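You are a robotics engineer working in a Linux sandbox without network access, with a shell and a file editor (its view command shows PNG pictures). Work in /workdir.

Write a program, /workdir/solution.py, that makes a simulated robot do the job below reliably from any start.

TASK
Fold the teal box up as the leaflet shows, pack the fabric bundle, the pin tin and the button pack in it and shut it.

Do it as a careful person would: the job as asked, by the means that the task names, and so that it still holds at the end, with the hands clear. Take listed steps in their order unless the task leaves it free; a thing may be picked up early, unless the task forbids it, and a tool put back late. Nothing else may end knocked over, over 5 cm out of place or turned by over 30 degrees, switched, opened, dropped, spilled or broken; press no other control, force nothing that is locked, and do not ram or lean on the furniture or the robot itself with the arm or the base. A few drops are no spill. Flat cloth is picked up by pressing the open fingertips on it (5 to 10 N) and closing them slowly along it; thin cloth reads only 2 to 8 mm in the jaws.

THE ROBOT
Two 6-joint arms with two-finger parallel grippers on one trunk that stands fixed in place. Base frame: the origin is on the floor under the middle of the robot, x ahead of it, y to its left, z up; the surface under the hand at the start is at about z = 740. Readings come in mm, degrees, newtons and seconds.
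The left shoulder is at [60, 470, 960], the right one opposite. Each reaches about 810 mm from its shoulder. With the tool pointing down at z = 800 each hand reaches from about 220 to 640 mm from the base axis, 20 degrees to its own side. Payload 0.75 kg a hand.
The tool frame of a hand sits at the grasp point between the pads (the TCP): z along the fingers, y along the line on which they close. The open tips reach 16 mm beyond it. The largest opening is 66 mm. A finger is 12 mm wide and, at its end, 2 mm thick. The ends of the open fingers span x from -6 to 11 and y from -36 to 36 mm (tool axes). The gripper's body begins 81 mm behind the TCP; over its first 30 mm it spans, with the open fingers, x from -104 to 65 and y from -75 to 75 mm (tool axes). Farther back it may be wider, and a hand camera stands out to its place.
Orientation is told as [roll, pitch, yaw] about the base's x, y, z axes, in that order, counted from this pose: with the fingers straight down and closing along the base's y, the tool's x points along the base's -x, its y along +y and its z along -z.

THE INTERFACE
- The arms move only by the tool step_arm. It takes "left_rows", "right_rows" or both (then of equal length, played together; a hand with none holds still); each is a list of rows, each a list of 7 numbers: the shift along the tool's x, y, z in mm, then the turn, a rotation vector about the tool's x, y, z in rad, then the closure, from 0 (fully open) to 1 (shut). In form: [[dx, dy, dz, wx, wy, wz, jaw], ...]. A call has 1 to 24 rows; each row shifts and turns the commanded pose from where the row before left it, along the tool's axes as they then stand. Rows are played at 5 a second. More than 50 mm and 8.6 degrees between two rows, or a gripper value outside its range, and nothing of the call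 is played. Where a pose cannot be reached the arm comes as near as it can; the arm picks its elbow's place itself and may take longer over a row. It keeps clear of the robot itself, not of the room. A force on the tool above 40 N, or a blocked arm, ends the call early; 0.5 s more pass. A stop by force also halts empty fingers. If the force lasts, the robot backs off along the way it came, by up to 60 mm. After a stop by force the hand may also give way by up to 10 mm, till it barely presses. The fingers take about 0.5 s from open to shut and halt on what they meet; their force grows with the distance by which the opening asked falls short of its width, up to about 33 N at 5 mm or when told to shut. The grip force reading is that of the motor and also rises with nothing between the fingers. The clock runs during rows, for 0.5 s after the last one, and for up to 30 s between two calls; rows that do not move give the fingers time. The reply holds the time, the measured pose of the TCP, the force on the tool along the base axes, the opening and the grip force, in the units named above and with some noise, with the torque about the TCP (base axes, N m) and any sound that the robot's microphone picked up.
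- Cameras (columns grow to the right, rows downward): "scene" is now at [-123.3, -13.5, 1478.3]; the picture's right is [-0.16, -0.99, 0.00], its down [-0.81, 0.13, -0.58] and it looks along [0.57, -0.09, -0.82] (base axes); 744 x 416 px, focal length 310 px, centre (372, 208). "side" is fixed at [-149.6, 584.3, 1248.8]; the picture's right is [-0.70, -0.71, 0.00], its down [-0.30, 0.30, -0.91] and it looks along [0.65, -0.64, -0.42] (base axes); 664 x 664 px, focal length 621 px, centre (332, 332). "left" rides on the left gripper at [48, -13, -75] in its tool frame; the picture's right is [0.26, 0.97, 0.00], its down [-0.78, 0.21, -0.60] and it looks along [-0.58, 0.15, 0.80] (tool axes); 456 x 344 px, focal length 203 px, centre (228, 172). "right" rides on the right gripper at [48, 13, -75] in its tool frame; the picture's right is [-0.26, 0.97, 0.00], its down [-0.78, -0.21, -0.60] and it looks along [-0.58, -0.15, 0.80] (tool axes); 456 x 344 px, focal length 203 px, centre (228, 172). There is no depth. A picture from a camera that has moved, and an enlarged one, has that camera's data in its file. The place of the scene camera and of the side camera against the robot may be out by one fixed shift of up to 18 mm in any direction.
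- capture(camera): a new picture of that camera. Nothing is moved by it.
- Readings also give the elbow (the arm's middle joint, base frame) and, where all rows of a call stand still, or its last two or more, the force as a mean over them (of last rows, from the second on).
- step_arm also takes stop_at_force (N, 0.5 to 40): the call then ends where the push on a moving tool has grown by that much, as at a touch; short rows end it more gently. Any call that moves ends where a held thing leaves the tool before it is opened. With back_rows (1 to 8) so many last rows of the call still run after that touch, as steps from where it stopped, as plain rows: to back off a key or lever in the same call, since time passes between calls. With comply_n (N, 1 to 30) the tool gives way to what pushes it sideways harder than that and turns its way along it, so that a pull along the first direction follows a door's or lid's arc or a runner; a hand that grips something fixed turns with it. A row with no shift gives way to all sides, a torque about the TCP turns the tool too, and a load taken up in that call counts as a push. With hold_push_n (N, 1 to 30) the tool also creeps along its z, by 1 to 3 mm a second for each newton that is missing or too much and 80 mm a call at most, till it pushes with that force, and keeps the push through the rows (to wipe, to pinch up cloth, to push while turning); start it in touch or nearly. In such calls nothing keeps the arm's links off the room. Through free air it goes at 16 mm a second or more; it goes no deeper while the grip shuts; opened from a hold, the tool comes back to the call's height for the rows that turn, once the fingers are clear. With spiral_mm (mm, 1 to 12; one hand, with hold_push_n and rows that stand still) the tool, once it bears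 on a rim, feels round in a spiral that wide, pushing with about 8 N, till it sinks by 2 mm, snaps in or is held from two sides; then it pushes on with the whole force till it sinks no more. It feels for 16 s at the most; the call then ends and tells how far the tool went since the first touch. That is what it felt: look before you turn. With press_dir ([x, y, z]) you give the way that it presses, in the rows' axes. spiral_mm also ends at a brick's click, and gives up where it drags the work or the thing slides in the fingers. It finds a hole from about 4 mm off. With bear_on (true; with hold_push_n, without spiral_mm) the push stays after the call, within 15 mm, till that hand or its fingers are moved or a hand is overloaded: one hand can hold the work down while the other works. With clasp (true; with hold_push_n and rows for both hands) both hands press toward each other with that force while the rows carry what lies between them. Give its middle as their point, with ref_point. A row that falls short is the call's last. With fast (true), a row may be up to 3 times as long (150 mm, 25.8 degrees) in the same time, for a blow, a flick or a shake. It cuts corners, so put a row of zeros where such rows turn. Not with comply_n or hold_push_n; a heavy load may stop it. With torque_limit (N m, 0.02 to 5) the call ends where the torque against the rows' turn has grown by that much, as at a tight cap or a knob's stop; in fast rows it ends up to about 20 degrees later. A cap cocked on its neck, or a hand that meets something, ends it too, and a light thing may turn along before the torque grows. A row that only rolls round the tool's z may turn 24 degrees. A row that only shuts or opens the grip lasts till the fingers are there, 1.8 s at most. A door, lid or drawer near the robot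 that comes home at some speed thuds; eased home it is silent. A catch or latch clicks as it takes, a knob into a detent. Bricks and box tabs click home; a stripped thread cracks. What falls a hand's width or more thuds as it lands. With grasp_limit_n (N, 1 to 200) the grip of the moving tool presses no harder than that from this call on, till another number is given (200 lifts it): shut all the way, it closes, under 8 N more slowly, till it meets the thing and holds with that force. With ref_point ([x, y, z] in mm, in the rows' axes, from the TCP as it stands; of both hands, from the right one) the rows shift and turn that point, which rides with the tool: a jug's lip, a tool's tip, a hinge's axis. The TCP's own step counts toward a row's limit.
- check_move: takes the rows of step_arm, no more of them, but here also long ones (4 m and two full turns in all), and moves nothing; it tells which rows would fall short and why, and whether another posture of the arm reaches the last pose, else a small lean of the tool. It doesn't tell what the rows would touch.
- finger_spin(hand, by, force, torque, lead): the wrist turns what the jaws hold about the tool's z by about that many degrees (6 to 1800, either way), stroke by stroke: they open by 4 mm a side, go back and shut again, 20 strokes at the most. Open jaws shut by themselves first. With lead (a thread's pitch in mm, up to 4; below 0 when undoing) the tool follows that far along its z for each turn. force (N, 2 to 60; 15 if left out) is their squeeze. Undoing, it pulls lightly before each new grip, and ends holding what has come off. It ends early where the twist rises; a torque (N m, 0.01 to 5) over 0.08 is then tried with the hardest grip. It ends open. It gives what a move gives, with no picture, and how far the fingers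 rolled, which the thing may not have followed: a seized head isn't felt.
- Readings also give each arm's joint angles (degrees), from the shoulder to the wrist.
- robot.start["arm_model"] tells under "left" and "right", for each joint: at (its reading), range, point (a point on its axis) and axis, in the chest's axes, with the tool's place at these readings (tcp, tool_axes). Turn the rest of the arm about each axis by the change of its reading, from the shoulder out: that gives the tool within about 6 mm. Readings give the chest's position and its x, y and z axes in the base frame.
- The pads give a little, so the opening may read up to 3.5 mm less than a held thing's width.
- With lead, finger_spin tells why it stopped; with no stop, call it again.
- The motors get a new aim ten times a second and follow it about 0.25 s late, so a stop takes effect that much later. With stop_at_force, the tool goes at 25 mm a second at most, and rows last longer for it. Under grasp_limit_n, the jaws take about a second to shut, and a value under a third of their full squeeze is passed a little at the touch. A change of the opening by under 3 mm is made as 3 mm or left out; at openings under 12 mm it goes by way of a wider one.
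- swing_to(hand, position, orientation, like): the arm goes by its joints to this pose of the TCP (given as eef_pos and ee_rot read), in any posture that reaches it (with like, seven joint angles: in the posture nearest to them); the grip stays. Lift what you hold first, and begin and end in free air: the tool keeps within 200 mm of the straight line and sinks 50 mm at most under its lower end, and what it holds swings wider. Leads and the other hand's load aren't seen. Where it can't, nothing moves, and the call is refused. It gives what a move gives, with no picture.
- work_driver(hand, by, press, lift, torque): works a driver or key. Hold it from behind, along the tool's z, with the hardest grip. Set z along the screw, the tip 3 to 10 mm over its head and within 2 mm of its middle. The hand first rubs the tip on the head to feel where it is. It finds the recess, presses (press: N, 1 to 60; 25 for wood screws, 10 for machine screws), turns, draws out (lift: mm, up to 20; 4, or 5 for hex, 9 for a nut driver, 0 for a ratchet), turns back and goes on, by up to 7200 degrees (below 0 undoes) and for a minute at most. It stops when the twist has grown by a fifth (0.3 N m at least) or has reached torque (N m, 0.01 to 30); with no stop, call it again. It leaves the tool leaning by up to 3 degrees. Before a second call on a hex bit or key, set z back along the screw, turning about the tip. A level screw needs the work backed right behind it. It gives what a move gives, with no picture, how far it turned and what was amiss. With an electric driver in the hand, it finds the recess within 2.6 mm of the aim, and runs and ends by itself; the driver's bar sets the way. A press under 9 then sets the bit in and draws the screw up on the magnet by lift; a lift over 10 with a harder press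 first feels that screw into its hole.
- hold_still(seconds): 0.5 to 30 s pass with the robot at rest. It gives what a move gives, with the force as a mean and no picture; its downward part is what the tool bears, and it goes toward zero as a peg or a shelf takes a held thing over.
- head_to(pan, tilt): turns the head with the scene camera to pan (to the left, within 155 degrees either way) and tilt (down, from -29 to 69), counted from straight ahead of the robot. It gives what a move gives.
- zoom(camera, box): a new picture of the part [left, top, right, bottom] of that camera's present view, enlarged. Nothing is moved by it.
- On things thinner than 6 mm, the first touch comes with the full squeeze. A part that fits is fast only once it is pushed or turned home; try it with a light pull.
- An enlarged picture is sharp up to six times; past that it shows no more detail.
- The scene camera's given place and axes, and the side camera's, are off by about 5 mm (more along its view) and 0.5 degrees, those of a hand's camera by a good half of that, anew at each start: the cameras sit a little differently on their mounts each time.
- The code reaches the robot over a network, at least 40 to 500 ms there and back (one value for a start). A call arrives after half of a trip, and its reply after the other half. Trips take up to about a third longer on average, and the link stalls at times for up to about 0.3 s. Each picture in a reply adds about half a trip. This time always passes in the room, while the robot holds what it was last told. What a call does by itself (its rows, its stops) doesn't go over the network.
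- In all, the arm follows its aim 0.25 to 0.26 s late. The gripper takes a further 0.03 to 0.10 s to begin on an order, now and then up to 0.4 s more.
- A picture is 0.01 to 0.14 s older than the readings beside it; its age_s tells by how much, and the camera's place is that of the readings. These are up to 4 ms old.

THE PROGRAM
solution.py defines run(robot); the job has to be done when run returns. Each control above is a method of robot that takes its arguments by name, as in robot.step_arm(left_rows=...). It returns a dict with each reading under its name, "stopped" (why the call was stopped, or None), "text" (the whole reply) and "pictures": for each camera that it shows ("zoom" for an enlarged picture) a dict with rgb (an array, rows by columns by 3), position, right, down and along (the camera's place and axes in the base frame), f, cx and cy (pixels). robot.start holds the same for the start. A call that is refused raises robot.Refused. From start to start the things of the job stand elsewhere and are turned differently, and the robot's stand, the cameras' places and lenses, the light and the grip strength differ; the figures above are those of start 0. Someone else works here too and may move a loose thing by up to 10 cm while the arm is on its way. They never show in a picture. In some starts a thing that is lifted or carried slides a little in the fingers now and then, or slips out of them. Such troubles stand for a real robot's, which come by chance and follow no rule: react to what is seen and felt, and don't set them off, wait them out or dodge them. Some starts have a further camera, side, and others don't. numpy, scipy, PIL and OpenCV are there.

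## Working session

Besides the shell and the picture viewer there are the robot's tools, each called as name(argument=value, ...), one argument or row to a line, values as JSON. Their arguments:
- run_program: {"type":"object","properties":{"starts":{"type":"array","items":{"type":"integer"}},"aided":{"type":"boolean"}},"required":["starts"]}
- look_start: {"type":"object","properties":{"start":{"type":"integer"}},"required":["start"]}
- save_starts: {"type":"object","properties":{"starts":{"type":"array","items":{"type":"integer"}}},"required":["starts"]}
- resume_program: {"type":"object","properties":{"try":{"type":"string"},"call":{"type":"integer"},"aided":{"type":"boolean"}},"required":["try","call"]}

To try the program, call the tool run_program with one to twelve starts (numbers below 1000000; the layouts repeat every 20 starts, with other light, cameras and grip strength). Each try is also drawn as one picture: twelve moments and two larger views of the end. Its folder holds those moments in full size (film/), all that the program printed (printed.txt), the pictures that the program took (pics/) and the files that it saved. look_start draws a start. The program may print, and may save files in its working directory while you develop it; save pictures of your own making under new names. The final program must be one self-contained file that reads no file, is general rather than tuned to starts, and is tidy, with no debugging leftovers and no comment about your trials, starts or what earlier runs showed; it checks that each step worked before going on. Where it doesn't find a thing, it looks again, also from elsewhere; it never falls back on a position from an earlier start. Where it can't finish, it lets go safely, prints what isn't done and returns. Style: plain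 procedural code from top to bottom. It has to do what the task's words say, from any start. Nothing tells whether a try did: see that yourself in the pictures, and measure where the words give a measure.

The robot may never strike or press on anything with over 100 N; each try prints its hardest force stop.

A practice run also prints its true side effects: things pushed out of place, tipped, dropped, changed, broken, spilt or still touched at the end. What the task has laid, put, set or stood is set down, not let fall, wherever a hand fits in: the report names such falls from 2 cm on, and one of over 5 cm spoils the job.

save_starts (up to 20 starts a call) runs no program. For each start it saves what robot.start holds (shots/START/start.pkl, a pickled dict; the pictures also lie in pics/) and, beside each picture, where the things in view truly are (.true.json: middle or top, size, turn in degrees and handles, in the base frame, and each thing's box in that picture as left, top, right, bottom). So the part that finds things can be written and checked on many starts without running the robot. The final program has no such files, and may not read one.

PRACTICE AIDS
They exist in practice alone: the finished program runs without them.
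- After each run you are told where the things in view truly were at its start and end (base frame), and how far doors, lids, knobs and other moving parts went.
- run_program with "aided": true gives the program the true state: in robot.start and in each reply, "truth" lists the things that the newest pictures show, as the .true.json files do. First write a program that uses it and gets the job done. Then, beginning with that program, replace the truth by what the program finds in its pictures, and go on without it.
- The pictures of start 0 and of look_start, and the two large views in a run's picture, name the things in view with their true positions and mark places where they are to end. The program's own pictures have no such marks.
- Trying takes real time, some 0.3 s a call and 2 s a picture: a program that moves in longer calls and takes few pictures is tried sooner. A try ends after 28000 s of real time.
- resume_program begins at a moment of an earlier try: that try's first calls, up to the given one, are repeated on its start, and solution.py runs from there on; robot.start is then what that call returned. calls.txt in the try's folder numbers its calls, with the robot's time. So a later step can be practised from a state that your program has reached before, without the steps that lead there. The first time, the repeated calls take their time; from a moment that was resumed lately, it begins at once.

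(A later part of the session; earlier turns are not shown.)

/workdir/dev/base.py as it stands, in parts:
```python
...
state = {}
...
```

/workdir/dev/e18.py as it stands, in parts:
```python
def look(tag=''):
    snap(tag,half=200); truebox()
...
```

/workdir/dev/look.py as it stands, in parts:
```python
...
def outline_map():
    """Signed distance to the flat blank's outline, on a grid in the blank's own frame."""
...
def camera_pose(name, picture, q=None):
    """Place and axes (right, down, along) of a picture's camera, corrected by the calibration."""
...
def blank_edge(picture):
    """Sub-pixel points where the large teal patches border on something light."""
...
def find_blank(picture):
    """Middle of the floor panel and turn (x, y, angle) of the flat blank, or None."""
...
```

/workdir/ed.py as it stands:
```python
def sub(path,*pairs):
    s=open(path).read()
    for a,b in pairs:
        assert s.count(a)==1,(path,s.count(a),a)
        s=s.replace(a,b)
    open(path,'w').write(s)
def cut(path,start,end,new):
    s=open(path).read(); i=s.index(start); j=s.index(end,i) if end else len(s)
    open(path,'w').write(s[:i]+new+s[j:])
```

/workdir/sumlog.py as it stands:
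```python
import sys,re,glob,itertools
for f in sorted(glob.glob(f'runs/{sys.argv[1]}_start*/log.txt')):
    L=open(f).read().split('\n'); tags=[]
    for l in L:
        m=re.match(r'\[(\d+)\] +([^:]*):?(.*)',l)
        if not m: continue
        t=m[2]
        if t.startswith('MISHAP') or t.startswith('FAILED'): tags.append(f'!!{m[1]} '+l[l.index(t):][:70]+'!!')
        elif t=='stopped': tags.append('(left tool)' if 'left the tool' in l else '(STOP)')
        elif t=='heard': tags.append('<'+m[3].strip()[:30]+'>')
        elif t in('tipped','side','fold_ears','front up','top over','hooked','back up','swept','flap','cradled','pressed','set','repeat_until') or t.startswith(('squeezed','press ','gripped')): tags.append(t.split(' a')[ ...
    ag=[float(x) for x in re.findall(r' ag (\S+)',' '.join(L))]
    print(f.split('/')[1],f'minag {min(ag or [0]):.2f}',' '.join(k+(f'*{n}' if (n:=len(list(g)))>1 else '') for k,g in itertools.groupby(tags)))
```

```bash
cd /workdir && cat dev/look.py; cat runs/069_start70/log.txt; cat runs/069_start70/calls.txt; ls runs/069_start70/pics
```

```text
# ---------------------------------------------------------------- the blank and the cameras

CARD = 3.0
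HALF_OUTLINE = [(0, -193), (27, -193), (29.3, -196.3), (60.3, -196.3), (63, -193), (75.7, -193), (78.6, -138.7), (83, -138.7),
                (83, -86.6), (85, -86.6), (85, -143), (120.3, -143), (130.3, -123), (130.3, -84), (132.5, -84), (132.5, 83.7),
                (130.3, 83.7), (130.3, 121.4), (120.3, 141.7), (85, 141.7), (85, 84), (81.5, 84), (81.5, 137.8), (77.2, 137.8),
                (77.2, 143.6), (84, 145.2), (91.8, 149), (103.3, 161.3), (111.8, 175), (120, 191.6), (120, 277.4), (78, 293.8),
                (77.5, 301.5), (72.3, 301.5), (60.7, 343.8), (0, 343.8)]
SLOT = [(26.4, -82.4), (63.1, -82.4), (63.1, -77.8), (26.4, -77.8)]
MAP_CORNER = np.array([-240.0, -300.0])
MAP_SCALE = 3


def outline_map():
    """Signed distance to the flat blank's outline, on a grid in the blank's own frame."""
    inside = np.zeros((750 * MAP_SCALE, 480 * MAP_SCALE), np.uint8)
    for shape, value in ((HALF_OUTLINE, 1), (SLOT, 0)):
        for side in (1, -1):
            corners = (np.array(shape) * [side, 1] - MAP_CORNER) * MAP_SCALE
            cv2.fillPoly(inside, [np.round(corners * 16).astype(np.int32)], value, shift=4)
    return (cv2.distanceTransform(1 - inside, cv2.DIST_L2, 5) - cv2.distanceTransform(inside, cv2.DIST_L2, 5)) / MAP_SCALE


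def off_outline(xy):
    grid = (xy - MAP_CORNER) * MAP_SCALE
    return ndimage.map_coordinates(state["outline"], [grid[..., 1], grid[..., 0]], order=1, mode="nearest")


def camera_pose(name, picture, q=None):
    """Place and axes (right, down, along) of a picture's camera, corrected by the calibration."""
    at = np.array(picture["position"], float)
    A = Rotation.from_matrix(np.array([picture["right"], picture["down"], picture["along"]], float).T).as_matrix()
    if name == "scene":
        return at + state["scene"][:3], A @ turn(state["scene"][3:])
    q = state[name]["q"] if q is None else q
    _, _, told, T = chain(name, q)
    p, R = tip_pose(name, q)
    mount = state[name]["mount"]
    return p + R @ (T.T @ (at - told) + mount[:3] - TIP), R @ turn(mount[3:]) @ T.T @ A


def take(name, around=None, radius=None):
    """A picture with its calibrated camera; enlarged to the ball of `radius` about `around` if given."""
    if around is None:
        picture = robot.capture(camera=name)["pictures"][name]
        state[name + " view"] = dict(picture, q=state[name]["q"] if name in HANDS else None)
    else:
        whole = dict(state[name + " view"])
        whole["at"], whole["axes"] = camera_pose(name, whole, whole.get("q"))
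        if name in HANDS:
            (p0, R0), (p1, R1) = tip_pose(name, whole["q"]), tip(name)
            whole["at"], whole["axes"] = p1 + R1 @ R0.T @ (whole["at"] - p0), R1 @ R0.T @ whole["axes"]
        height, width = whole["rgb"].shape[:2]
        half = min(max(radius * whole["f"] / np.linalg.norm(around - whole["at"]), height / 12), height / 2)
        half = np.array([half * width / height, half])
        middle = np.clip(project(whole, around), half, [width, height] - half)
        picture = robot.zoom(camera=name, box=[int(x) for x in np.r_[middle - half, middle + half]])["pictures"]["zoom"]
    picture = dict(picture, name=name)
    picture["at"], picture["axes"] = camera_pose(name, picture)
    return picture


def project(picture, points):
    local = (np.asarray(points, float) - picture["at"]) @ picture["axes"]
    return local[..., :2] / local[..., 2:] * picture["f"] + [picture["cx"], picture["cy"]]


def sight_lines(picture, pixels):
    flat = (np.asarray(pixels, float) - [picture["cx"], picture["cy"]]) / picture["f"]
    return np.concatenate([flat, np.ones_like(flat[..., :1])], -1)


def on_level(picture, pixels, z):
    lines = sight_lines(picture, pixels) @ picture["axes"].T
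    return picture["at"] + lines * (z - picture["at"][2]) / np.minimum(lines[..., 2:], -1e-3)


def teal_mask(picture):
    rgb = cv2.GaussianBlur(picture["rgb"].astype(np.float32), (0, 0), 0.7)
    r, g, b = np.moveaxis(rgb, 2, 0)
    return (((g + b) / 2 - r) / (rgb.mean(2) + 20) > 0.25) & (g > 0.85 * b) & (b > 0.7 * g), rgb


def blank_edge(picture):
    """Sub-pixel points where the large teal patches border on something light."""
    mask, rgb = teal_mask(picture)
    count, labels, stats, _ = cv2.connectedComponentsWithStats(mask.astype(np.uint8))
    if count < 2:
        return np.zeros((0, 2)), mask
    mask = np.isin(labels, 1 + np.flatnonzero(stats[1:, 4] > 0.15 * stats[1:, 4].max()))
    contours, _ = cv2.findContours(mask.astype(np.uint8), cv2.RETR_LIST, cv2.CHAIN_APPROX_NONE)
    points = np.concatenate(contours)[:, 0]
    points = points[(points > 5).all(1) & (points < np.array(mask.shape[::-1]) - 6).all(1)]
    dy, dx = np.gradient(cv2.GaussianBlur(mask.astype(np.float32), (0, 0), 1.5))
    outward = -np.c_[dx[points[:, 1], points[:, 0]], dy[points[:, 1], points[:, 0]]]
    outward /= np.linalg.norm(outward, axis=1, keepdims=True) + 1e-9
    steps = np.arange(-4, 4.1, 0.5)
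    across = points[:, None] + outward[:, None] * steps[:, None]
    r, g, b = (ndimage.map_coordinates(rgb[..., k], [across[..., 1], across[..., 0]], order=1) for k in range(3))
    teal = (g + b) / 2 - r
    clear = (r[:, -1] > 0.9 * g[:, 0]) & (teal[:, 0] - teal[:, -1] > 12)
    share = np.clip((teal - teal[:, -1:]) / np.maximum(teal[:, :1] - teal[:, -1:], 1), 0, 1)
    return (points + outward * (steps[0] + 0.5 * (share.sum(1) - 0.5))[:, None])[clear] + 0.5, mask


def slope(function, x, step):
    return np.array([(function(x + d) - function(x - d)) / (2 * step) for d in np.eye(len(x)) * step]).T


def robust_fit(function, x, scales):
    for scale in scales:
        fit = least_squares(function, x, lambda x: slope(function, x, 0.3), loss="cauchy", f_scale=scale, max_nfev=30)
        x = fit.x
    return fit


def find_blank(picture):
    """Middle of the floor panel and turn (x, y, angle) of the flat blank, or None."""
    pixels, mask = blank_edge(picture)
    if len(pixels) < 150:
        return None
    edge = on_level(picture, pixels[::max(1, len(pixels) // 400)], TABLE + CARD)[:, :2]
    middle = np.median(on_level(picture, np.argwhere(mask)[::20, ::-1], TABLE + CARD)[:, :2], 0)

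    def misses(x):
        return off_outline((edge - x[:2]) @ rz(x[2] / 200)[:2, :2])

    guesses = [np.r_[middle + [dx, dy] - rz(a)[:2, 1] * 70, a * 200]
               for a in np.radians(np.arange(0, 360, 6)) for dx in range(-60, 61, 20) for dy in range(-60, 61, 20)]
    guesses.sort(key=lambda x: np.minimum(np.abs(misses(x)), 15).mean())
    fit = min((robust_fit(misses, x, (8, 2)) for x in guesses[:5]), key=lambda fit: fit.cost)
    return fit.x / [1, 1, 200] if np.mean(np.abs(fit.fun) < 8) > 0.7 else None


def blank_frame(place):
    return np.array([place[0], place[1], TABLE]), rz(place[2])


def camera_over_blank(picture, place):
    """The camera's pose in the blank's frame, from the outline, with its weights; None if unclear."""
    pixels, _ = blank_edge(picture)
    if len(pixels) < 120:
        return None
    lines = sight_lines(picture, pixels[::max(1, len(pixels) // 500)])
    origin, B = blank_frame(place)
    at, A = B.T @ (picture["at"] - origin), B.T @ picture["axes"]

    def misses(x):
        rays = lines @ (turn(x[3:] / 200) @ A).T
        depth = (CARD - at[2] - x[2]) / np.minimum(rays[:, 2], -0.05)
        return np.r_[off_outline((at + x[:3] + rays * depth[:, None])[:, :2]) * picture["f"] / depth, 0.03 * x]

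    for start in [np.zeros(6)] + list(np.eye(6)[3:] * 20) + list(np.eye(6)[3:] * -20):
        fit = robust_fit(misses, start, (10, 3, 0.7))
        if np.mean(np.abs(fit.fun[:-6]) < 1.2) > 0.78:
            spread = 4 * np.linalg.inv(fit.jac.T @ fit.jac) + 0.09 * np.eye(6)
            return at + fit.x[:3], turn(fit.x[3:] / 200) @ A, np.linalg.cholesky(np.linalg.inv(spread)).T
    return None


def set_calibration(x):
    """Unpacks the calibration numbers, each in units of its expected size."""
    state["scene"] = x[:6] * np.r_[[12] * 3, [0.009] * 3]
    for hand, y in zip(HANDS, x[6:36].reshape(2, 15)):
        offset = y[:6] * np.radians([1, 0.4, 0.4, 4, 4, 5])
        ahead = np.radians([0, 10, 110, 0, 60, 0])
        shift = chain(hand, ahead)[2] - chain(hand, ahead + offset)[2] + 2.5 * y[6:9]
        state[hand].update(offset=offset, shift=shift, mount=y[9:] * np.r_[[3] * 3, [0.005] * 3])


def fit_calibration(views, places):
    """Joint offsets, camera mounts and the blank's places that agree best with all views."""
    def misses(x):
        set_calibration(x[:36])
        out = [x[:36]]
        for name, picture, q, index, (at, A, weights) in views:
            origin, B = blank_frame(x[36:].reshape(-1, 3)[index] / [1, 1, 200])
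            p, R = camera_pose(name, picture, q)
            out.append(weights @ np.r_[B.T @ (p - origin) - at, 200 * turn_of(B.T @ R @ A.T)])
        return np.concatenate(out)

    x = np.r_[state["calibration"], (np.array(places) * [1, 1, 200]).ravel()]
    fit = least_squares(misses, x, loss="soft_l1", f_scale=3, max_nfev=12)
    state["calibration"] = fit.x[:36]
    set_calibration(fit.x[:36])
    return list(fit.x[36:].reshape(-1, 3) / [1, 1, 200])


def rest_station(hand):
    """A pose beside the box from which the hand's camera sees it."""
    side = 1 if hand == "left" else -1
    return np.array([370.0, 400.0 if side > 0 else -470.0, 960.0]), rz(np.radians(-80 * side)) @ DOWN, OPENING


def look_for_blank():
    for _ in range(3):
        place = find_blank(take("scene"))
        if place is not None:
            origin, B = blank_frame(place)
            picture = take("scene", origin + B @ [0, 70, 0], 210)
            seen = camera_over_blank(picture, place)
            if seen:
                return place, picture, seen
        move(**{hand: (rest_station(hand)[0] + [-40, 100 if hand == "left" else -100, 0], DOWN, OPENING) for hand in HANDS}, swing=True)
    raise Trouble("the flat box isn't to be seen")


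def survey_stations(hand, place):
    """Poses of varied lean and roll from which the hand's camera sees much of the blank's outline."""
    origin, B = blank_frame(place)
    side = 1 if hand == "left" else -1
    stations = []
    for out, across, roll, height, shift in ((10, 0, 0, 230, 0), (25, 25, -50, 150, -50), (15, 0, -115, 130, 40), (25, -25, -50, 110, 70),
                                             (10, -30, 0, 90, 0), (-5, 0, 50, 120, 60), (15, 0, 115, 110, -30), (30, 22, 50, 130, 0)):
        target = origin + B @ [0, shift - 30 * side, 0]
        heading = np.arctan2(*(target - SHOULDER[hand])[1::-1])
        R = rz(heading) @ ry(np.radians(-out)) @ rx(np.radians(across)) @ DOWN @ rz(np.radians(roll) * side)
        view = R @ [-0.45, 0, 0.89]
        p = target + view * height / view[2]
        p[0] = max(p[0], 300)
        back = unit((SHOULDER[hand] - p) * [1, 1, 0])
        while np.linalg.norm(p - (HAND + TIP[2]) * R[:, 2] - SHOULDER[hand]) > 565:
            p = p + 10 * back
        if posture(hand, p, R) is not None:
            stations.append((p, R, OPENING))
    return stations


SPOT = np.array([405.0, -25.0, np.radians(195)])


def off_spot(place, spot=SPOT):
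    return max(np.linalg.norm((place - spot)[:2]), 200 * abs(wrap(place[2] - spot[2])))


def drag_blank(place):
    """Presses on the blank with both hands and slides it toward the spot where it is folded."""
    origin, B = blank_frame(place)
    flat = max(state["fold"].values(), default=0) < 30
    spots = [np.array([x, y, CARD]) for y in (-140, -100, -60, -20) for x in (0, -40, 40) if flat or (x, y) == (0, -20)]
    spots = [s for s in spots if (origin + B @ s)[0] > 300 and np.linalg.norm((origin + B @ s - SHOULDER["left"])[:2]) < 705]
    points = {"left": spots[0], "right": [-20, 220, CARD]} if spots else {"right": [0, 70, CARD]}
    step = np.r_[(SPOT - place)[:2], wrap(SPOT[2] - place[2]) if spots else 0]

    def at(hand, share):
        origin, B = blank_frame(place + share * step)
        return origin + B @ points[hand]

    def tool(hand, share):
        p = at(hand, share)
        lean = next((a for a in range(10, 36, 5) if wrist_reach(hand, p, leaning(hand, p, a)) < 560), 35)
        return leaning(hand, p, lean)

    move(**{hand: (at(hand, 0) + [0, 0, 60 if flat else 100], tool(hand, 0), 8) for hand in points}, swing=True, within=4)
    move(**{hand: (at(hand, 0) - [0, 0, 9], tool(hand, 0), 8) for hand in points}, speed=10)
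    high = {hand: [0, 0, tip(hand)[0][2] - TABLE - CARD] for hand in points}
    push = np.array([0, 0, -4.0])
    move(**{hand: [(at(hand, s) + high[hand], tool(hand, s), 8, push) for s in np.linspace(0, 1, 4)] for hand in points}, speed=10)
    for _ in range(2):
        move(**{hand: (*goal(hand)[:3], goal(hand)[3] + np.clip(felt_force(hand), -2, 2) * [1, 1, 0, 0, 0, 0]) for hand in points})
    move(**{hand: [(tip(hand)[0] + [0, 0, z], tool(hand, 1), 8) for z in (10, 90)] for hand in points}, speed=20)
    move(**{hand: rest_station(hand) for hand in HANDS}, speed=45, swing=True)


def bring_to_spot(within):
    for _ in range(4):
        place, picture, seen = look_for_blank()
        if off_spot(place) < within:
            return place, picture, seen
        drag_blank(place)
    raise Trouble("the flat box can't be slid to where both hands reach it")


def calibrate():
    """Finds the blank and, with it as the target, the true geometry of both arms and the cameras."""
    state["outline"] = outline_map()
    state["calibration"] = np.zeros(36)
    set_calibration(state["calibration"])
    move(**{hand: rest_station(hand) for hand in HANDS}, within=5, swing=True)
    note(robot.head_to(pan=0, tilt=54))
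    place, picture, seen = bring_to_spot(25)
    places, views = [place], [("scene", picture, None, 0, seen)]
    for hand in HANDS:
        for _ in range(3):
            found = []
            for station in survey_stations(hand, places[-1]):
                move(**{hand: station}, speed=45, within=50, swing=True)
                picture = take(hand)
                seen = camera_over_blank(picture, places[-1])
                if seen:
                    found.append((hand, picture, state[hand]["q"], len(places) - 1, seen))
                    if len(found) in (1, 3):
                        places = fit_calibration(views + found, places)
            move(**{hand: rest_station(hand)}, speed=45, swing=True)
            place, picture, seen = look_for_blank()
            if np.linalg.norm((place - places[-1])[:2]) < 4 and abs(wrap(place[2] - places[-1][2])) < 0.02 and len(found) >= 5:
                views += found
                break
            places.append(place)
            views.append(("scene", picture, None, len(places) - 1, seen))
        else:
            raise Trouble(f"the {hand} arm can't be calibrated")
        places = fit_calibration(views, places)
    state["box"] = blank_frame(bring_to_spot(10)[0])
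    locate()
[23] FAILED Trouble("the flat box isn't to be seen")
1 4.4 s step_arm
2 5.8 s head_to
3 5.8 s capture
4 9.9 s step_arm
5 9.9 s capture
6 11.0 s step_arm
7 11.1 s capture
8 11.4 s zoom
9 14.9 s step_arm
10 15.9 s step_arm
11 16.9 s step_arm
12 18.8 s step_arm
13 22.4 s step_arm
14 23.2 s step_arm
15 24.0 s step_arm
16 25.9 s step_arm
17 28.5 s step_arm
18 28.6 s capture
19 32.7 s step_arm
20 32.8 s capture
21 33.8 s step_arm
22 33.9 s capture
23 35.0 s step_arm
000_left.json
000_left.png
000_right.json
000_right.png
000_scene.json
000_scene.png
000_side.json
000_side.png
004_scene.json
004_scene.png
006_scene.json
006_scene.png
008_scene.json
008_scene.png
009_zoom.json
009_zoom.png
022_scene.json
022_scene.png
024_scene.json
024_scene.png
026_scene.json
026_scene.png
```

```bash
cd /workdir && python3 -c "
from PIL import Image
ims=[Image.open(f'runs/069_start70/pics/{n}.png').convert('RGB') for n in ('004_scene','008_scene','022_scene','026_scene')]
w,h=ims[0].size
m=Image.new('RGB',(2*w,2*h))
for i,im in enumerate(ims): m.paste(im,((i%2)*w,(i//2)*h))
m.save('/tmp/m.png')"
```

```text
(no output)
```

View /tmp/m.png

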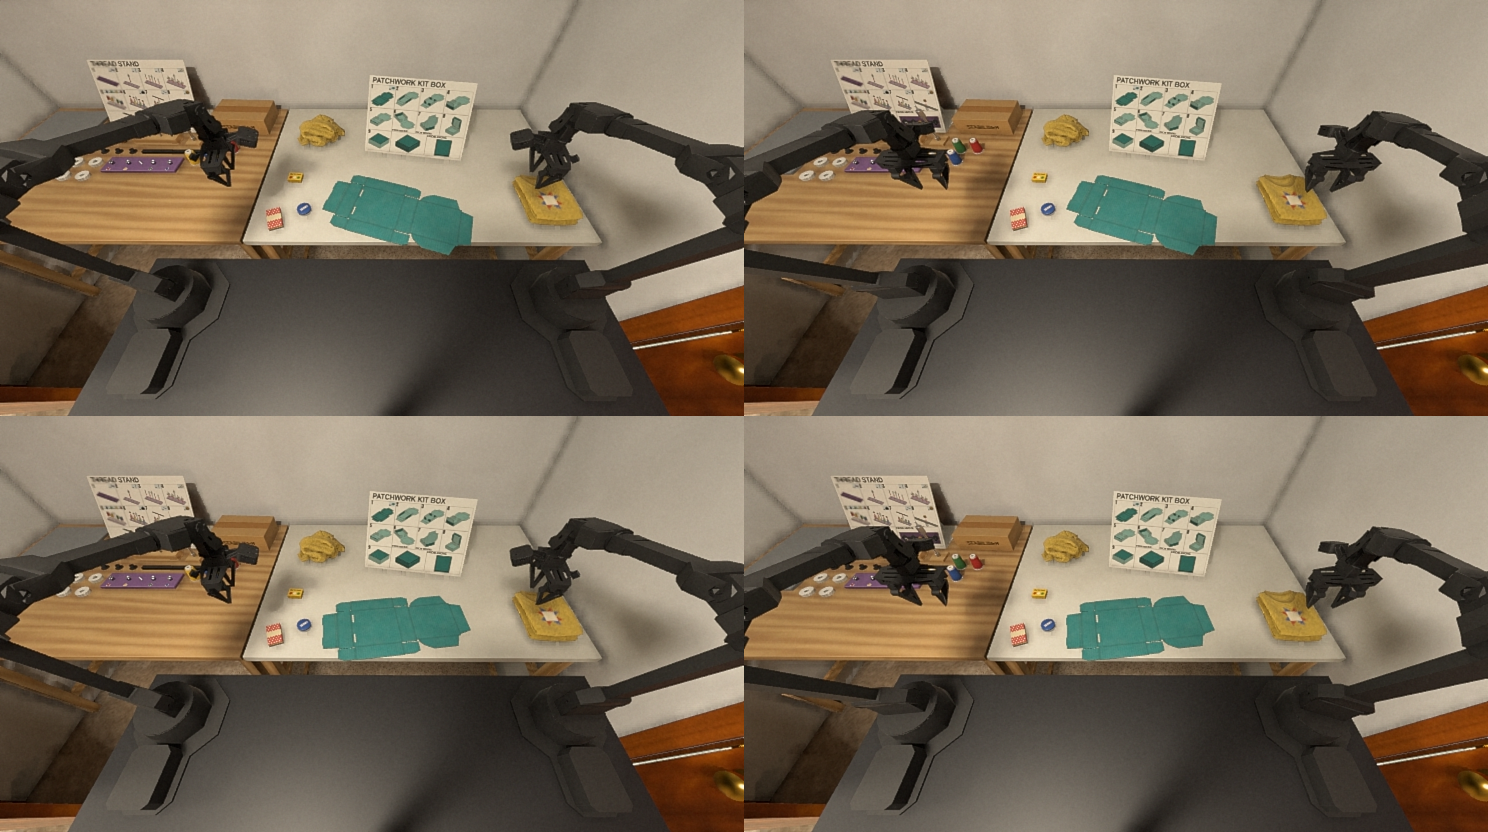

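```bash
cd /workdir && cat > /tmp/t.py <<'EOF'
import json,sys,numpy as np
from PIL import Image
exec(''.join(open(f'dev/{p}.py').read() for p in ('base','look')))
state['outline']=outline_map(); state['scene']=np.zeros(6)
def load(p):
    d=json.load(open(p+'.json')); d['rgb']=np.array(Image.open(p+'.png').convert('RGB')); return d
d=load('runs/069_start70/pics/022_scene'); print({k:v for k,v in d.items() if k!='rgb'})
EOF
python3 /tmp/t.py; sed -n 1,40p dev/tv.py
```

```text
{'position': [-121.3, 0.0, 1479.4], 'right': [-0.0003, -1.0, 0.0], 'down': [-0.8093, 0.0003, -0.5873], 'along': [0.5873, -0.0002, -0.8093], 'f': 247.9, 'cx': 372.0, 'cy': 208.0, 'age_s': 0.034}
"""tv.py locfile [t] : overlays of found (red) / true (yellow) on the pictures of a locate"""
import sys,pickle,numpy as np,cv2
sys.path.insert(0,'/workdir/dev'); from tt import *
d=pickle.load(open(sys.argv[1],'rb')); t=d['truth'].get('teal box'); ims=[]
for p in d['pics']:
    S=2 if p is d['pics'][0] else 1.63
    p=dict(p,rgb=cv2.resize(p['rgb'],None,fx=S,fy=S,interpolation=cv2.INTER_CUBIC),f=p['f']*S,cx=p['cx']*S,cy=p['cy']*S)
    if len(sys.argv)>2: im=draw(p,np.r_[t['centre'][:2],np.radians(t['yaw'])],{**d['found'],**d['true_fold']},(255,255,0))
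    else: im=draw(p,d['place'],d['found'])
    ims.append(im)
rest=np.hstack(ims[1:]) if len(ims)>1 else ims[0][:1]
w=max(ims[0].shape[1],rest.shape[1])
cv2.imwrite('/tmp/tv.png',np.vstack([np.pad(i,((0,0),(0,w-i.shape[1]),(0,0))) for i in(ims[0],rest)])[...,::-1])
```

```bash
cd /workdir && cat > /tmp/t.py <<'EOF'
import json,sys,glob,numpy as np
from PIL import Image
exec(''.join(open(f'dev/{p}.py').read() for p in ('base','look')))
state['outline']=outline_map(); state['scene']=np.zeros(6)
def load(p):
    d=json.load(open(p+'.json')); d['rgb']=np.array(Image.open(p+'.png').convert('RGB')); d['at'],d['axes']=camera_pose('scene',d); return d
for n in ('004','006','008','022','024','026'):
    d=load(f'runs/069_start70/pics/{n}_scene')
    px,mask=blank_edge(d)
    cont=sum(len(c) for c in cv2.findContours(np.uint8(mask),cv2.RETR_LIST,cv2.CHAIN_APPROX_NONE)[0])
    print(n,len(px),cont,mask.sum(),find_blank(d))
rgb=d['rgb']; print(rgb[212,380],rgb[170,380],rgb[235,450])
im=cv2.resize(rgb,None,fx=4,fy=4,interpolation=cv2.INTER_CUBIC)
for p in px: cv2.circle(im,(int(p[0]*4),int(p[1]*4)),1,(255,0,0),-1)
Image.fromarray(im[250:1100,1100:2100]).save('/tmp/m.png')
for f in sorted(glob.glob('runs/06[459]_start*/pics/004_scene.json')):
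    d=load(f[:-5]); px,mask=blank_edge(d); cont=sum(len(c) for c in cv2.findContours(np.uint8(mask),cv2.RETR_LIST,cv2.CHAIN_APPROX_NONE)[0]); print(f[5:16],d['f'],len(px),cont)
EOF
python3 /tmp/t.py
```

```text
004 323 475 6832 None
006 323 475 6838 None
008 324 472 6845 [421.62796633 -19.69654598   2.81012355]
022 365 466 6641 None
024 363 465 6650 None
026 366 466 6648 None
[ 68 134 120] [202 188 157] [186 174 147]
064_start40 300.1 483 566
064_start41 258.4 329 438
064_start44 309.5 455 568
064_start46 299.6 505 593
064_start47 294.6 291 501
064_start51 261.8 413 492
064_start55 288.6 334 499
064_start58 306.4 428 533
065_start44 309.5 454 558
065_start60 334.0 546 659
065_start61 250.5 308 395
065_start62 260.9 334 397
065_start63 255.0 369 486
065_start64 272.8 397 498
065_start65 306.5 477 545
065_start66 252.6 388 449
069_start67 269.2 252 450
069_start69 315.6 408 549
069_start70 247.9 323 475
069_start73 254.4 404 497
069_start76 337.2 515 628
069_start78 267.5 373 451
069_start79 326.8 519 605
```

View /tmp/m.png

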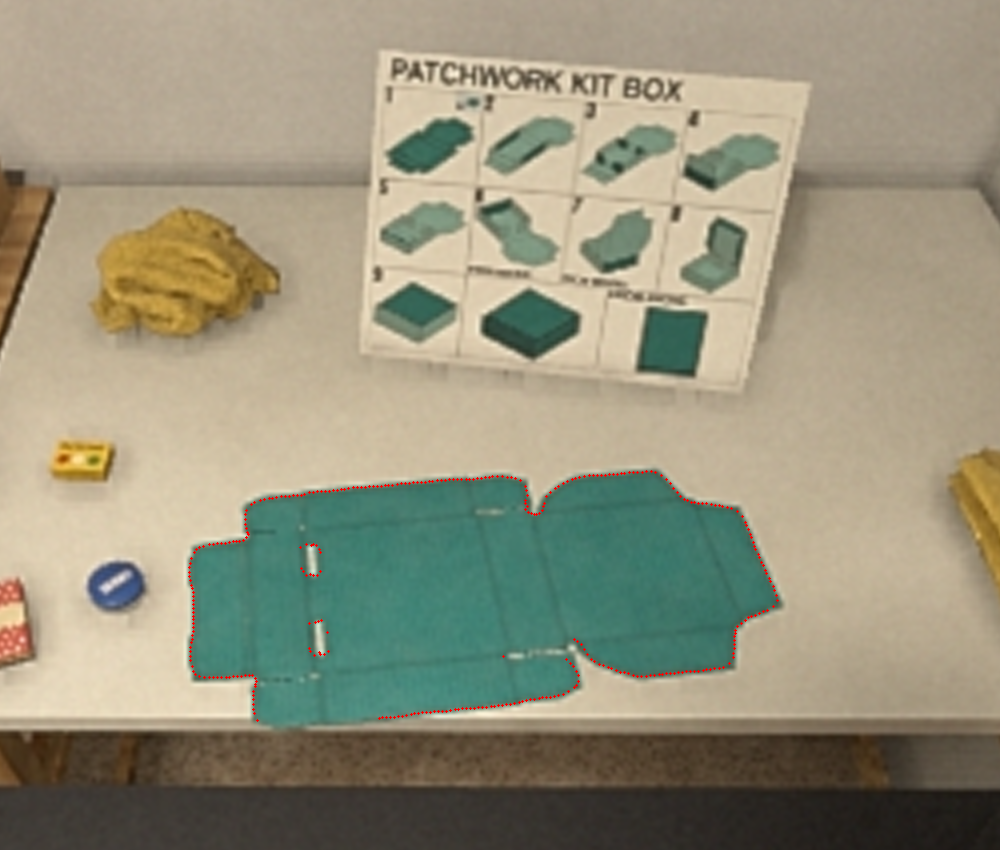

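```bash
cd /workdir && cat > /tmp/t.py <<'EOF'
import json,sys,glob,numpy as np
from PIL import Image
src=''.join(open(f'dev/{p}.py').read() for p in ('base','look'))
src=src.replace("    return fit.x / [1, 1, 200] if np.mean(np.abs(fit.fun) < 8) > 0.7 else None","    return fit")
exec(src)
np.set_printoptions(precision=2,suppress=True)
state['outline']=outline_map(); state['scene']=np.zeros(6)
def load(p):
    d=json.load(open(p+'.json')); d['rgb']=np.array(Image.open(p+'.png').convert('RGB')); d['at'],d['axes']=camera_pose('scene',d); return d
for f in sorted(glob.glob('runs/069_start70/pics/0[02][2468]_scene.json'))+sorted(glob.glob('runs/06[459]_start*/pics/00[45]_scene.json')):
    d=load(f[:-5]); fit=find_blank(d); r=np.abs(fit.fun); print(f[5:16],d['f'],fit.x/[1,1,200],[round(np.mean(r<t),2) for t in (4,8,12,16)],np.median(fit.fun).round(1))
EOF
python3 /tmp/t.py | sed 's/np.float64//g'
```

```text
069_start70 247.9 [416.75 -16.45   2.83] [(0.56), (0.64), (1.0), (1.0)] -2.4
069_start70 247.9 [416.83 -16.49   2.83] [(0.54), (0.65), (1.0), (1.0)] -2.6
069_start70 247.9 [421.63 -19.7    2.81] [(0.45), (0.86), (1.0), (1.0)] -4.3
069_start70 247.9 [400.18 -17.14   3.26] [(0.52), (0.61), (1.0), (1.0)] -3.1
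069_start70 247.9 [400.05 -17.26   3.26] [(0.52), (0.61), (1.0), (1.0)] -3.1
069_start70 247.9 [400.14 -17.2    3.26] [(0.53), (0.6), (1.0), (1.0)] -3.2
064_start40 300.1 [ 452.51 -249.61    3.05] [(0.98), (1.0), (1.0), (1.0)] -0.5
064_start41 258.4 [450.71 -76.84   3.73] [(0.86), (0.99), (1.0), (1.0)] 0.8
064_start44 309.5 [466.67 -92.28   3.38] [(0.99), (1.0), (1.0), (1.0)] -0.5
064_start46 299.6 [401.38 -73.71   3.31] [(0.94), (1.0), (1.0), (1.0)] -1.2
064_start47 294.6 [350.13 -98.19   4.07] [(0.92), (1.0), (1.0), (1.0)] 1.4
064_start49 324.4 [404.37 -75.41   3.76] [(0.96), (1.0), (1.0), (1.0)] 1.1
064_start51 261.8 [438.84 -21.89   3.33] [(0.8), (0.98), (1.0), (1.0)] 1.4
064_start55 288.6 [374.61 -89.77   3.82] [(0.95), (1.0), (1.0), (1.0)] -0.8
064_start57 256.3 [390.85 -31.     3.74] [(0.89), (0.99), (1.0), (1.0)] -2.2
064_start58 306.4 [413.33 -37.33   3.63] [(1.0), (1.0), (1.0), (1.0)] -0.5
065_start40 300.1 [ 452.54 -249.63    3.05] [(0.98), (1.0), (1.0), (1.0)] -0.5
065_start44 309.5 [466.63 -92.36   3.37] [(0.98), (1.0), (1.0), (1.0)] -0.5
065_start60 334.0 [ 442.34 -264.81    3.03] [(0.88), (1.0), (1.0), (1.0)] 1.2
065_start61 250.5 [450.79 -76.24   3.72] [(0.98), (1.0), (1.0), (1.0)] 1.1
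065_start62 260.9 [469.75 -95.39   3.66] [(0.99), (1.0), (1.0), (1.0)] 0.4
065_start63 255.0 [ 378.81 -107.89    3.45] [(0.96), (0.99), (1.0), (1.0)] -0.8
065_start64 272.8 [ 465.7  -100.69    3.38] [(0.95), (1.0), (1.0), (1.0)] 1.3
065_start65 306.5 [455.94 -56.48   3.15] [(0.93), (1.0), (1.0), (1.0)] -1.9
065_start66 252.6 [405.83 -61.8    3.29] [(0.97), (1.0), (1.0), (1.0)] -1.8
065_start68 294.1 [348.47 -38.45   3.8 ] [(0.98), (1.0), (1.0), (1.0)] 0.6
069_start67 269.2 [ 345.45 -111.2     4.07] [(0.98), (1.0), (1.0), (1.0)] 0.2
069_start69 315.6 [403.21 -71.9    3.78] [(0.97), (1.0), (1.0), (1.0)] -1.2
069_start70 247.9 [416.75 -16.45   2.83] [(0.56), (0.64), (1.0), (1.0)] -2.4
069_start71 256.1 [434.75 -17.09   3.34] [(0.97), (1.0), (1.0), (1.0)] -0.9
069_start72 306.6 [513.31 -71.76   3.56] [(0.77), (0.96), (1.0), (1.0)] 2.1
069_start73 254.4 [390.18 -29.98   3.05] [(0.98), (1.0), (1.0), (1.0)] -1.3
069_start74 315.1 [391.01 -60.94   3.59] [(1.0), (1.0), (1.0), (1.0)] -0.6
069_start76 337.2 [453.09 -23.03   3.33] [(0.98), (1.0), (1.0), (1.0)] -0.4
069_start78 267.5 [428.9  -49.18   3.63] [(0.82), (0.9), (1.0), (1.0)] 2.3
069_start79 326.8 [479.13 -63.42   3.35] [(0.95), (1.0), (1.0), (1.0)] -0.9
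```

```bash
cd /workdir && python3 - <<'EOF'
import sys; sys.path.insert(0,'.')
from ed import *
sub('dev/look.py',("np.mean(np.abs(fit.fun) < 8) > 0.7 else None","np.mean(np.abs(fit.fun) < 16) > 0.75 else None"))
EOF
ls shots | tr '\n' ' '; cat dev/ti.py | head -40; python3 sumlog.py 069 | cut -c1-260
```

```text
0 1 10 11 12 13 14 15 16 17 18 19 2 3 4 5 6 7 8 9 import sys,pickle,time,json,glob,numpy as np,cv2
G={'__name__':'x'}; exec(''.join(open(f'/workdir/dev/{p}.py').read() for p in('base','look','track','fold','pack')),G)
np.set_printoptions(precision=0,suppress=True,linewidth=200)
G['state']['box']=G['blank_frame'](G['LID_SPOT'])
for s in range(20):
    st=pickle.load(open(f'shots/{s}/start.pkl','rb')); T={}
    for f in glob.glob(f'shots/{s}/pics/*.true.json'): T.update({t['name']:t for t in json.load(open(f))['things']})
    o=[]
    for n in G['ITEMS']:
        t=T.get(n); o.append(f"| {t and np.array(t['centre'][:2])}")
        for cam in('scene','left'):
            p=dict(st['pictures'][cam]); p['at']=np.array(p['position']); p['axes']=np.array([p['right'],p['down'],p['along']]).T
            fits=G['fit_item'](p,n)
            o.append(cam[0]+':'+','.join(f"{a:.2f}"+(f"@{np.linalg.norm(x[:2]-t['centre'][:2]):.0f}" if t else '')+(f"/{(np.degrees(x[2])-t['yaw']+90)%180-90:.0f}" if t and n!='pin tin' and k==0 else '') for k,(a,x) in enumerate(fits[:3]) if k==0 or (t and np.linalg.norm(x[:2]-fits[0][1][:2])>30)))
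    print(s,*o)
069_start67 minag 0.92 tipped*2 side*2 fold_ears*2 front up top over (left tool) squeezed 18 <click, click> press 22 hooked*2 back up (left tool) swept*2 flap gripped set gripped set gripped set cradled pressed
069_start69 minag 0.92 tipped*2 side*2 fold_ears*2 front up top over squeezed 18 <click, click> press 22 hooked*2 back up swept (left tool)*2 swept flap gripped set !!518 MISHAP the pin tin is no longer under the fingers: [('fab', [402, -5, !! repeat_until gri
069_start70 minag 0.00 !!23 FAILED Trouble("the flat box isn't to be seen")!!
069_start71 minag 0.92 tipped*2 side*2 fold_ears*2 front up top over (left tool) squeezed 18 <click, click> press 22 hooked back up (left tool) swept*2 flap gripped set gripped set gripped set gripped set cradled pressed
069_start72 minag 0.91 tipped*2 side*2 fold_ears*2 front up top over (left tool) squeezed 18 <click, click> press 22 hooked back up (left tool) swept (left tool)*2 swept flap gripped set gripped set gripped set cradled pressed
069_start73 minag 0.91 tipped*2 side*2 fold_ears*2 front up top over squeezed 18 <click, click> press 22 hooked back up (left tool)*2 swept (left tool)*2 swept flap gripped set !!495 MISHAP the pin tin is no longer under the fingers: [('fab', [402, -1, !! repe
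069_start74 minag 0.92 tipped*2 side*2 fold_ears*2 front up top over (left tool) squeezed 18 press 22 <click, click> press 27 hooked back up swept*2 flap !!442 MISHAP the fabric bundle is no longer under the fingers: [('fab', [277!! repeat_until gripped set gr
069_start76 minag 0.92 tipped*5 side*2 fold_ears*2 front up top over squeezed 18 <click, click> press 22 hooked back up swept*2 flap gripped set gripped set gripped set cradled pressed
069_start78 minag 0.88 tipped*2 side*2 fold_ears*2 front up top over (left tool)*2 squeezed 18 <click, click> press 22 hooked back up swept*2 flap gripped set gripped set gripped set cradled pressed cradled pressed*2
069_start79 minag 0.91 tipped*2 side*2 fold_ears*2 front up top over (left tool) squeezed 18 press 22 <click, click> press 27 hooked back up (left tool) swept*2 flap gripped set gripped set gripped set cradled pressed
```

```bash
cd /workdir && grep -E "tip_up|tipped|calibrate" runs/069_start76/log.txt | cut -c1-230; echo; sed -n '/behind/,$p' runs/069_start78/log.txt | sed -E 's/ (RS|LS|RBE|LBE|FW|WT|IW|RFE|LFE)=[0-9/na]+//g' | cut -c1-230; echo; grep -E "lift_lid|hooked" runs/069_start6[79]/log.txt | sed -E 's/ (RS|LS|RBE|LBE|FW|WT|IW|RFE|LFE)=[0-9/na]+//g' | cut -c1-200; grep -A1 -E "hooked" runs/069_start6[79]/log.txt | grep locate | cut -c1-200; grep -E "gripped|set:" runs/069_start71/log.txt | cut -c1-200
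```

```text
[56] calibrate: at [414 -25] y194 err [-1.9 -0.3  0.2] t0 ag 0.98  ; 
[68]   tipped: box [415, -25, 742] y-166 t0  | l p=[-90  -1   7] e=[ 0 -1  2] F=[-11   5  27] w=5.4 | r p=[ 38  20 137] e=[-24  20   1] F=[10  8  0] w=50.3
[76] tip_up: at [414 -23] y194 err [-0.9  0.7 -0.2] t0 ag 0.98 RS=0/nan LS=-1/nan ; 
[88]   tipped: box [414, -22, 742] y-166 t0  | l p=[-89   0   7] e=[1 0 2] F=[-7  2 26] w=5.8 | r p=[ 37  22 137] e=[-26  22   1] F=[11  9 -2] w=50.3
[96] tip_up: at [412 -21] y194 err [-0.9 -0.3 -0.2] t0 ag 0.98 RS=0/nan LS=-2/nan ; 
[108]   tipped: box [414, -20, 742] y-166 t0  | l p=[-90  -2   6] e=[ 0 -2  2] F=[-13  11  25] w=7.5 | r p=[ 37  21 135] e=[-25  21  -1] F=[ 9  9 -1] w=50.3
[116] tip_up: at [413 -18] y194 err [-0.8  0.7 -0. ] t0 ag 0.98 RS=-2/nan LS=-2/nan ; 
[128]   tipped: box [412, -18, 742] y-166 t0 RS=5 | l p=[-88  -2   6] e=[ 2 -2  2] F=[-5 -3 27] w=6.3 | r p=[ 38  21 137] e=[-25  21   2] F=[10  9  0] w=50.3
[136] tip_up: at [410 -16] y195 err [-1.4  0.7  0.6] t0 ag 0.98 RS=7/nan LS=0/nan ; 
[148]   tipped: box [421, -12, 785] y-165 t32 RS=52 LS=32 FW=2 BW=10 | l p=[-89  -3   7] e=[ 1 -3  2] F=[-2 -8 25] w=7.7 | r p=[ 38  14 134] e=[-19  14   0] F=[13  8 -1] w=50.8
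[156] tip_up: at [407 -14] y195 err [-1.  -0.3  0.2] t0 ag 0.98 RS=27/nan LS=9/nan ; 

[568]   behind: box [398, 20, 741] y-177 t0 BW=37 L=14 LF=67 RW=92 LW=91 | r p=[ -2 187  76] e=[-2 -1  1] F=[-3 -1  2] w=13.4
[578]   risen: box [397, 22, 741] y-177 t0 BW=71 L=19 RW=92 LW=91 | l p=[ -1 -90  45] e=[-1  0  1] F=[-4  2 -6] w=0.0 | r p=[  3 116  77] e=[ 3 -2 -1] F=[8 4 5] w=64.1
[580]   cradled: box [401, 23, 741] y-176 t0 BW=90 L=59 LF=66 LW=91 | l p=[ -2 -91  45] e=[-2 -1  1] F=[-5  0  0] w=0.0 | r p=[-1 62 61] e=[-1 -4  3] F=[ 1  4 -5] w=64.1
[587]   at flap: box [400, 24, 741] y-176 t0 BW=90 L=57 LF=66 RW=92 LW=91 | l p=[  1 -64 146] e=[1 0 0] F=[-9  8 -3] w=38.4 | r p=[-1 61 62] e=[-1 -4  4] F=[-1 -1 -4] w=64.1
[589]   flap in: box [398, 27, 741] y-175 t0 BW=90 L=61 LF=120 RW=92 LW=91 | l p=[  5 -45 114] e=[5 2 1] F=[  8 -14   1] w=38.9 | r p=[ 1 57 63] e=[ 1 -8  6] F=[ 0  3 -4] w=64.7
[591]   lowered: box [399, 28, 741] y-176 t0 BW=90 L=74 LF=128 RW=92 | l p=[  4 -51  77] e=[4 9 7] F=[-8  6 -1] w=38.4 | r p=[ 1 57 64] e=[ 1 -9  6] F=[ 0  1 -5] w=64.1
[593]   pressed: box [400, 32, 741] y-176 t0 BW=90 L=84 LF=95 LW=91 | l p=[ -1 -69  59] e=[-1  4 12] F=[ 1  2 22] w=60.2 | r p=[ 2 57 63] e=[ 2 -8  6] F=[-3 -1 -5] w=64.1
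[599] shut_lid: at [401  30] y183 err [ 1.4 -2.5 -0.8] t0 ag 0.88 BW=52/nan L=42/46 ; LF=74
[603]   behind: box [400, 32, 741] y-176 t0 BW=48 L=46 LF=74 RW=92 LW=91 | r p=[  0 149  65] e=[ 0 -1  1] F=[ 2  0 -5] w=64.1
[609]   risen: box [400, 31, 741] y-176 t0 BW=48 L=46 RW=92 LW=91 | l p=[  0 -91  44] e=[0 0 0] F=[ 7 -5  5] w=0.0 | r p=[  0 149  65] e=[ 0 -1  1] F=[ 2  0 -5] w=64.1
[611]   cradled: box [400, 31, 741] y-176 t0 BW=90 L=60 LF=74 LW=91 | l p=[  0 -91  44] e=[0 0 0] F=[ 7 -6  4] w=0.0 | r p=[-2 62 60] e=[-2 -3  3] F=[ 0  4 -5] w=64.1
[615]   at flap: box [401, 34, 741] y-176 t0 BW=89 L=60 LF=74 RW=92 LW=91 | l p=[  0 -62 136] e=[0 1 0] F=[ 7 -8  2] w=38.1 | r p=[-3 61 61] e=[-3 -4  4] F=[-3  0 -5] w=64.1
[617]   flap in: box [396, 39, 741] y-175 t0 BW=84 L=67 LF=121 RW=92 LW=91 | l p=[  5 -43 113] e=[5 4 0] F=[  9 -13   0] w=38.6 | r p=[-1 58 63] e=[-1 -7  6] F=[ 2  4 -6] w=64.4
[619]   lowered: box [397, 39, 741] y-176 t0 BW=86 L=79 LF=128 LW=90 | l p=[  3 -50  76] e=[3 9 6] F=[-7  6  0] w=38.1 | r p=[ 0 56 63] e=[ 0 -9  6] F=[ 1  2 -5] w=64.1
[621]   pressed: box [398, 41, 741] y-177 t0 BW=87 L=87 LF=92 LW=90 | l p=[ -2 -69  60] e=[-2  4 12] F=[ 2  0 26] w=60.2 | r p=[-1 57 64] e=[-1 -8  6] F=[-2 -1 -5] w=64.1
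[627] shut_lid: at [400  41] y183 err [ 0.9  1.  -0. ] t0 ag 0.94 BW=87/nan L=88/87 ; 
[635]   pressed: box [399, 41, 741] y-177 t0 L=92 LF=88 RW=92 LW=90 | l p=[  1 -46  50] e=[ 1 -3 -4] F=[-2  3  8] w=0.0
[640] press_lid: at [399  42] y183 err [1.4 0.5 0.4] t0 ag 0.93 BW=87/nan L=94/91 ; 

runs/069_start67/log.txt:[303]   hooked: box [398, 17, 745] y-178 t2 L=14 LF=2 | l p=[  0 -86  13] e=[ 0 -3 -1] F=[ 6 -9 11] w=8.6 | r p=[  0 217 159] e=[0 1 0] F=[ 1  2 -8] w=59.9
runs/069_start67/log.txt:[326]   hooked: box [398, 18, 742] y-178 t0 L=11 LF=2 | l p=[  0 -87  14] e=[ 0 -3  0] F=[ 7 -9 12] w=8.6 | r p=[  1 215 160] e=[ 1 -1  1] F=[ 1  1 -6] w=59.9
runs/069_start69/log.txt:[312]   hooked: box [401, 18, 744] y-178 t1 L=14 LF=2 | l p=[ -1 -86  11] e=[-1 -3 -3] F=[  8 -10  10] w=8.5 | r p=[ -2 217 159] e=[-2  2  0] F=[ 1  2 -7] w=59.8
runs/069_start69/log.txt:[344]   hooked: box [402, 17, 742] y-178 t0 L=11 LF=2 | l p=[ -3 -85  14] e=[-3 -2  0] F=[  8 -10  14] w=8.5 | r p=[ -1 216 161] e=[-1  0  2] F=[ 0  2 -6] w=59.9
runs/069_start67/log.txt-[310] locate_lid: at [399  18] y182 err [1.1 0.5 0.2] t0 ag 0.97 BW=13/nan L=2/-1 LF=2/1 RBE=84/nan LBE=84/nan ; 
runs/069_start67/log.txt-[333] locate_lid: at [400  18] y182 err [1.6 0.5 0.2] t0 ag 0.97 BW=18/nan L=1/-1 LF=3/1 RBE=84/nan LBE=85/nan ; 
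runs/069_start69/log.txt-[319] locate_lid: at [403  18] y182 err [1.8 0.5 0.2] t0 ag 0.96 BW=14/nan L=0/-1 LF=2/1 RBE=84/nan LBE=83/nan ; 
runs/069_start69/log.txt-[351] locate_lid: at [404  17] y182 err [ 1.  1. -0.] t0 ag 0.97 BW=19/nan L=-0/-1 LF=2/1 RBE=84/nan LBE=84/nan ; 
[440]   gripped a0 l36 r-20: [('fab', [236, 383, 749], 0), ('pin', [441, 397, 749], 0), ('but', [334, 428, 749], 0)] tip [234. 384. 744.] | l p=[ 150 -367    4] e=[ 1 -3 -1] F=[-3  2  3] w=49.9
[452]   set: [('fab', [401, 298, 749], 0), ('pin', [441, 397, 749], 0), ('but', [334, 428, 749], 0)] tip [399. 299. 744.] | l p=[ -11 -274    4] e=[ 1  1 -1] F=[ 7 -6  9] w=49.9
[478]   gripped a0 l-10 r-18: [('fab', [402, 299, 749], 0), ('pin', [441, 397, 749], 0), ('but', [334, 428, 749], 0)] tip [402. 297. 745.] | l p=[ -13 -272    5] e=[0 0 0] F=[-2  1  2] w=49.9
[492]   set: [('fab', [402, -6, 752], 0), ('pin', [441, 397, 749], 0), ('but', [334, 428, 749], 0)] tip [403.  -6. 748.] | l p=[ 0 31  8] e=[0 0 0] F=[ 10 -13   9] w=49.9
[516]   gripped a0 l0 r-10: [('fab', [402, -6, 752], 0), ('pin', [441, 397, 749], 0), ('but', [334, 428, 749], 0)] tip [442. 395. 745.] | l p=[ -59 -368    5] e=[-2  1  0] F=[ 0 -1  4] w=50.2
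[531]   set: [('fab', [402, -6, 752], 0), ('pin', [425, 56, 752], 0), ('but', [334, 428, 749], 0)] tip [425.  53. 748.] | l p=[-24 -27   8] e=[1 0 0] F=[1 0 7] w=50.2
[552]   gripped a0 l0 r-81: [('fab', [402, -6, 752], 0), ('pin', [425, 56, 752], 0), ('but', [335, 428, 749], 0)] tip [334. 426. 745.] | l p=[  47 -403    5] e=[0 1 0] F=[-3 -1  5] w=39.1
[566]   set: [('fab', [402, -6, 752], 0), ('pin', [425, 56, 752], 0), ('but', [366, 53, 752], 0)] tip [366.  52. 748.] | l p=[ 34 -29   8] e=[-1  0  0] F=[-2  2  8] w=39.1
```

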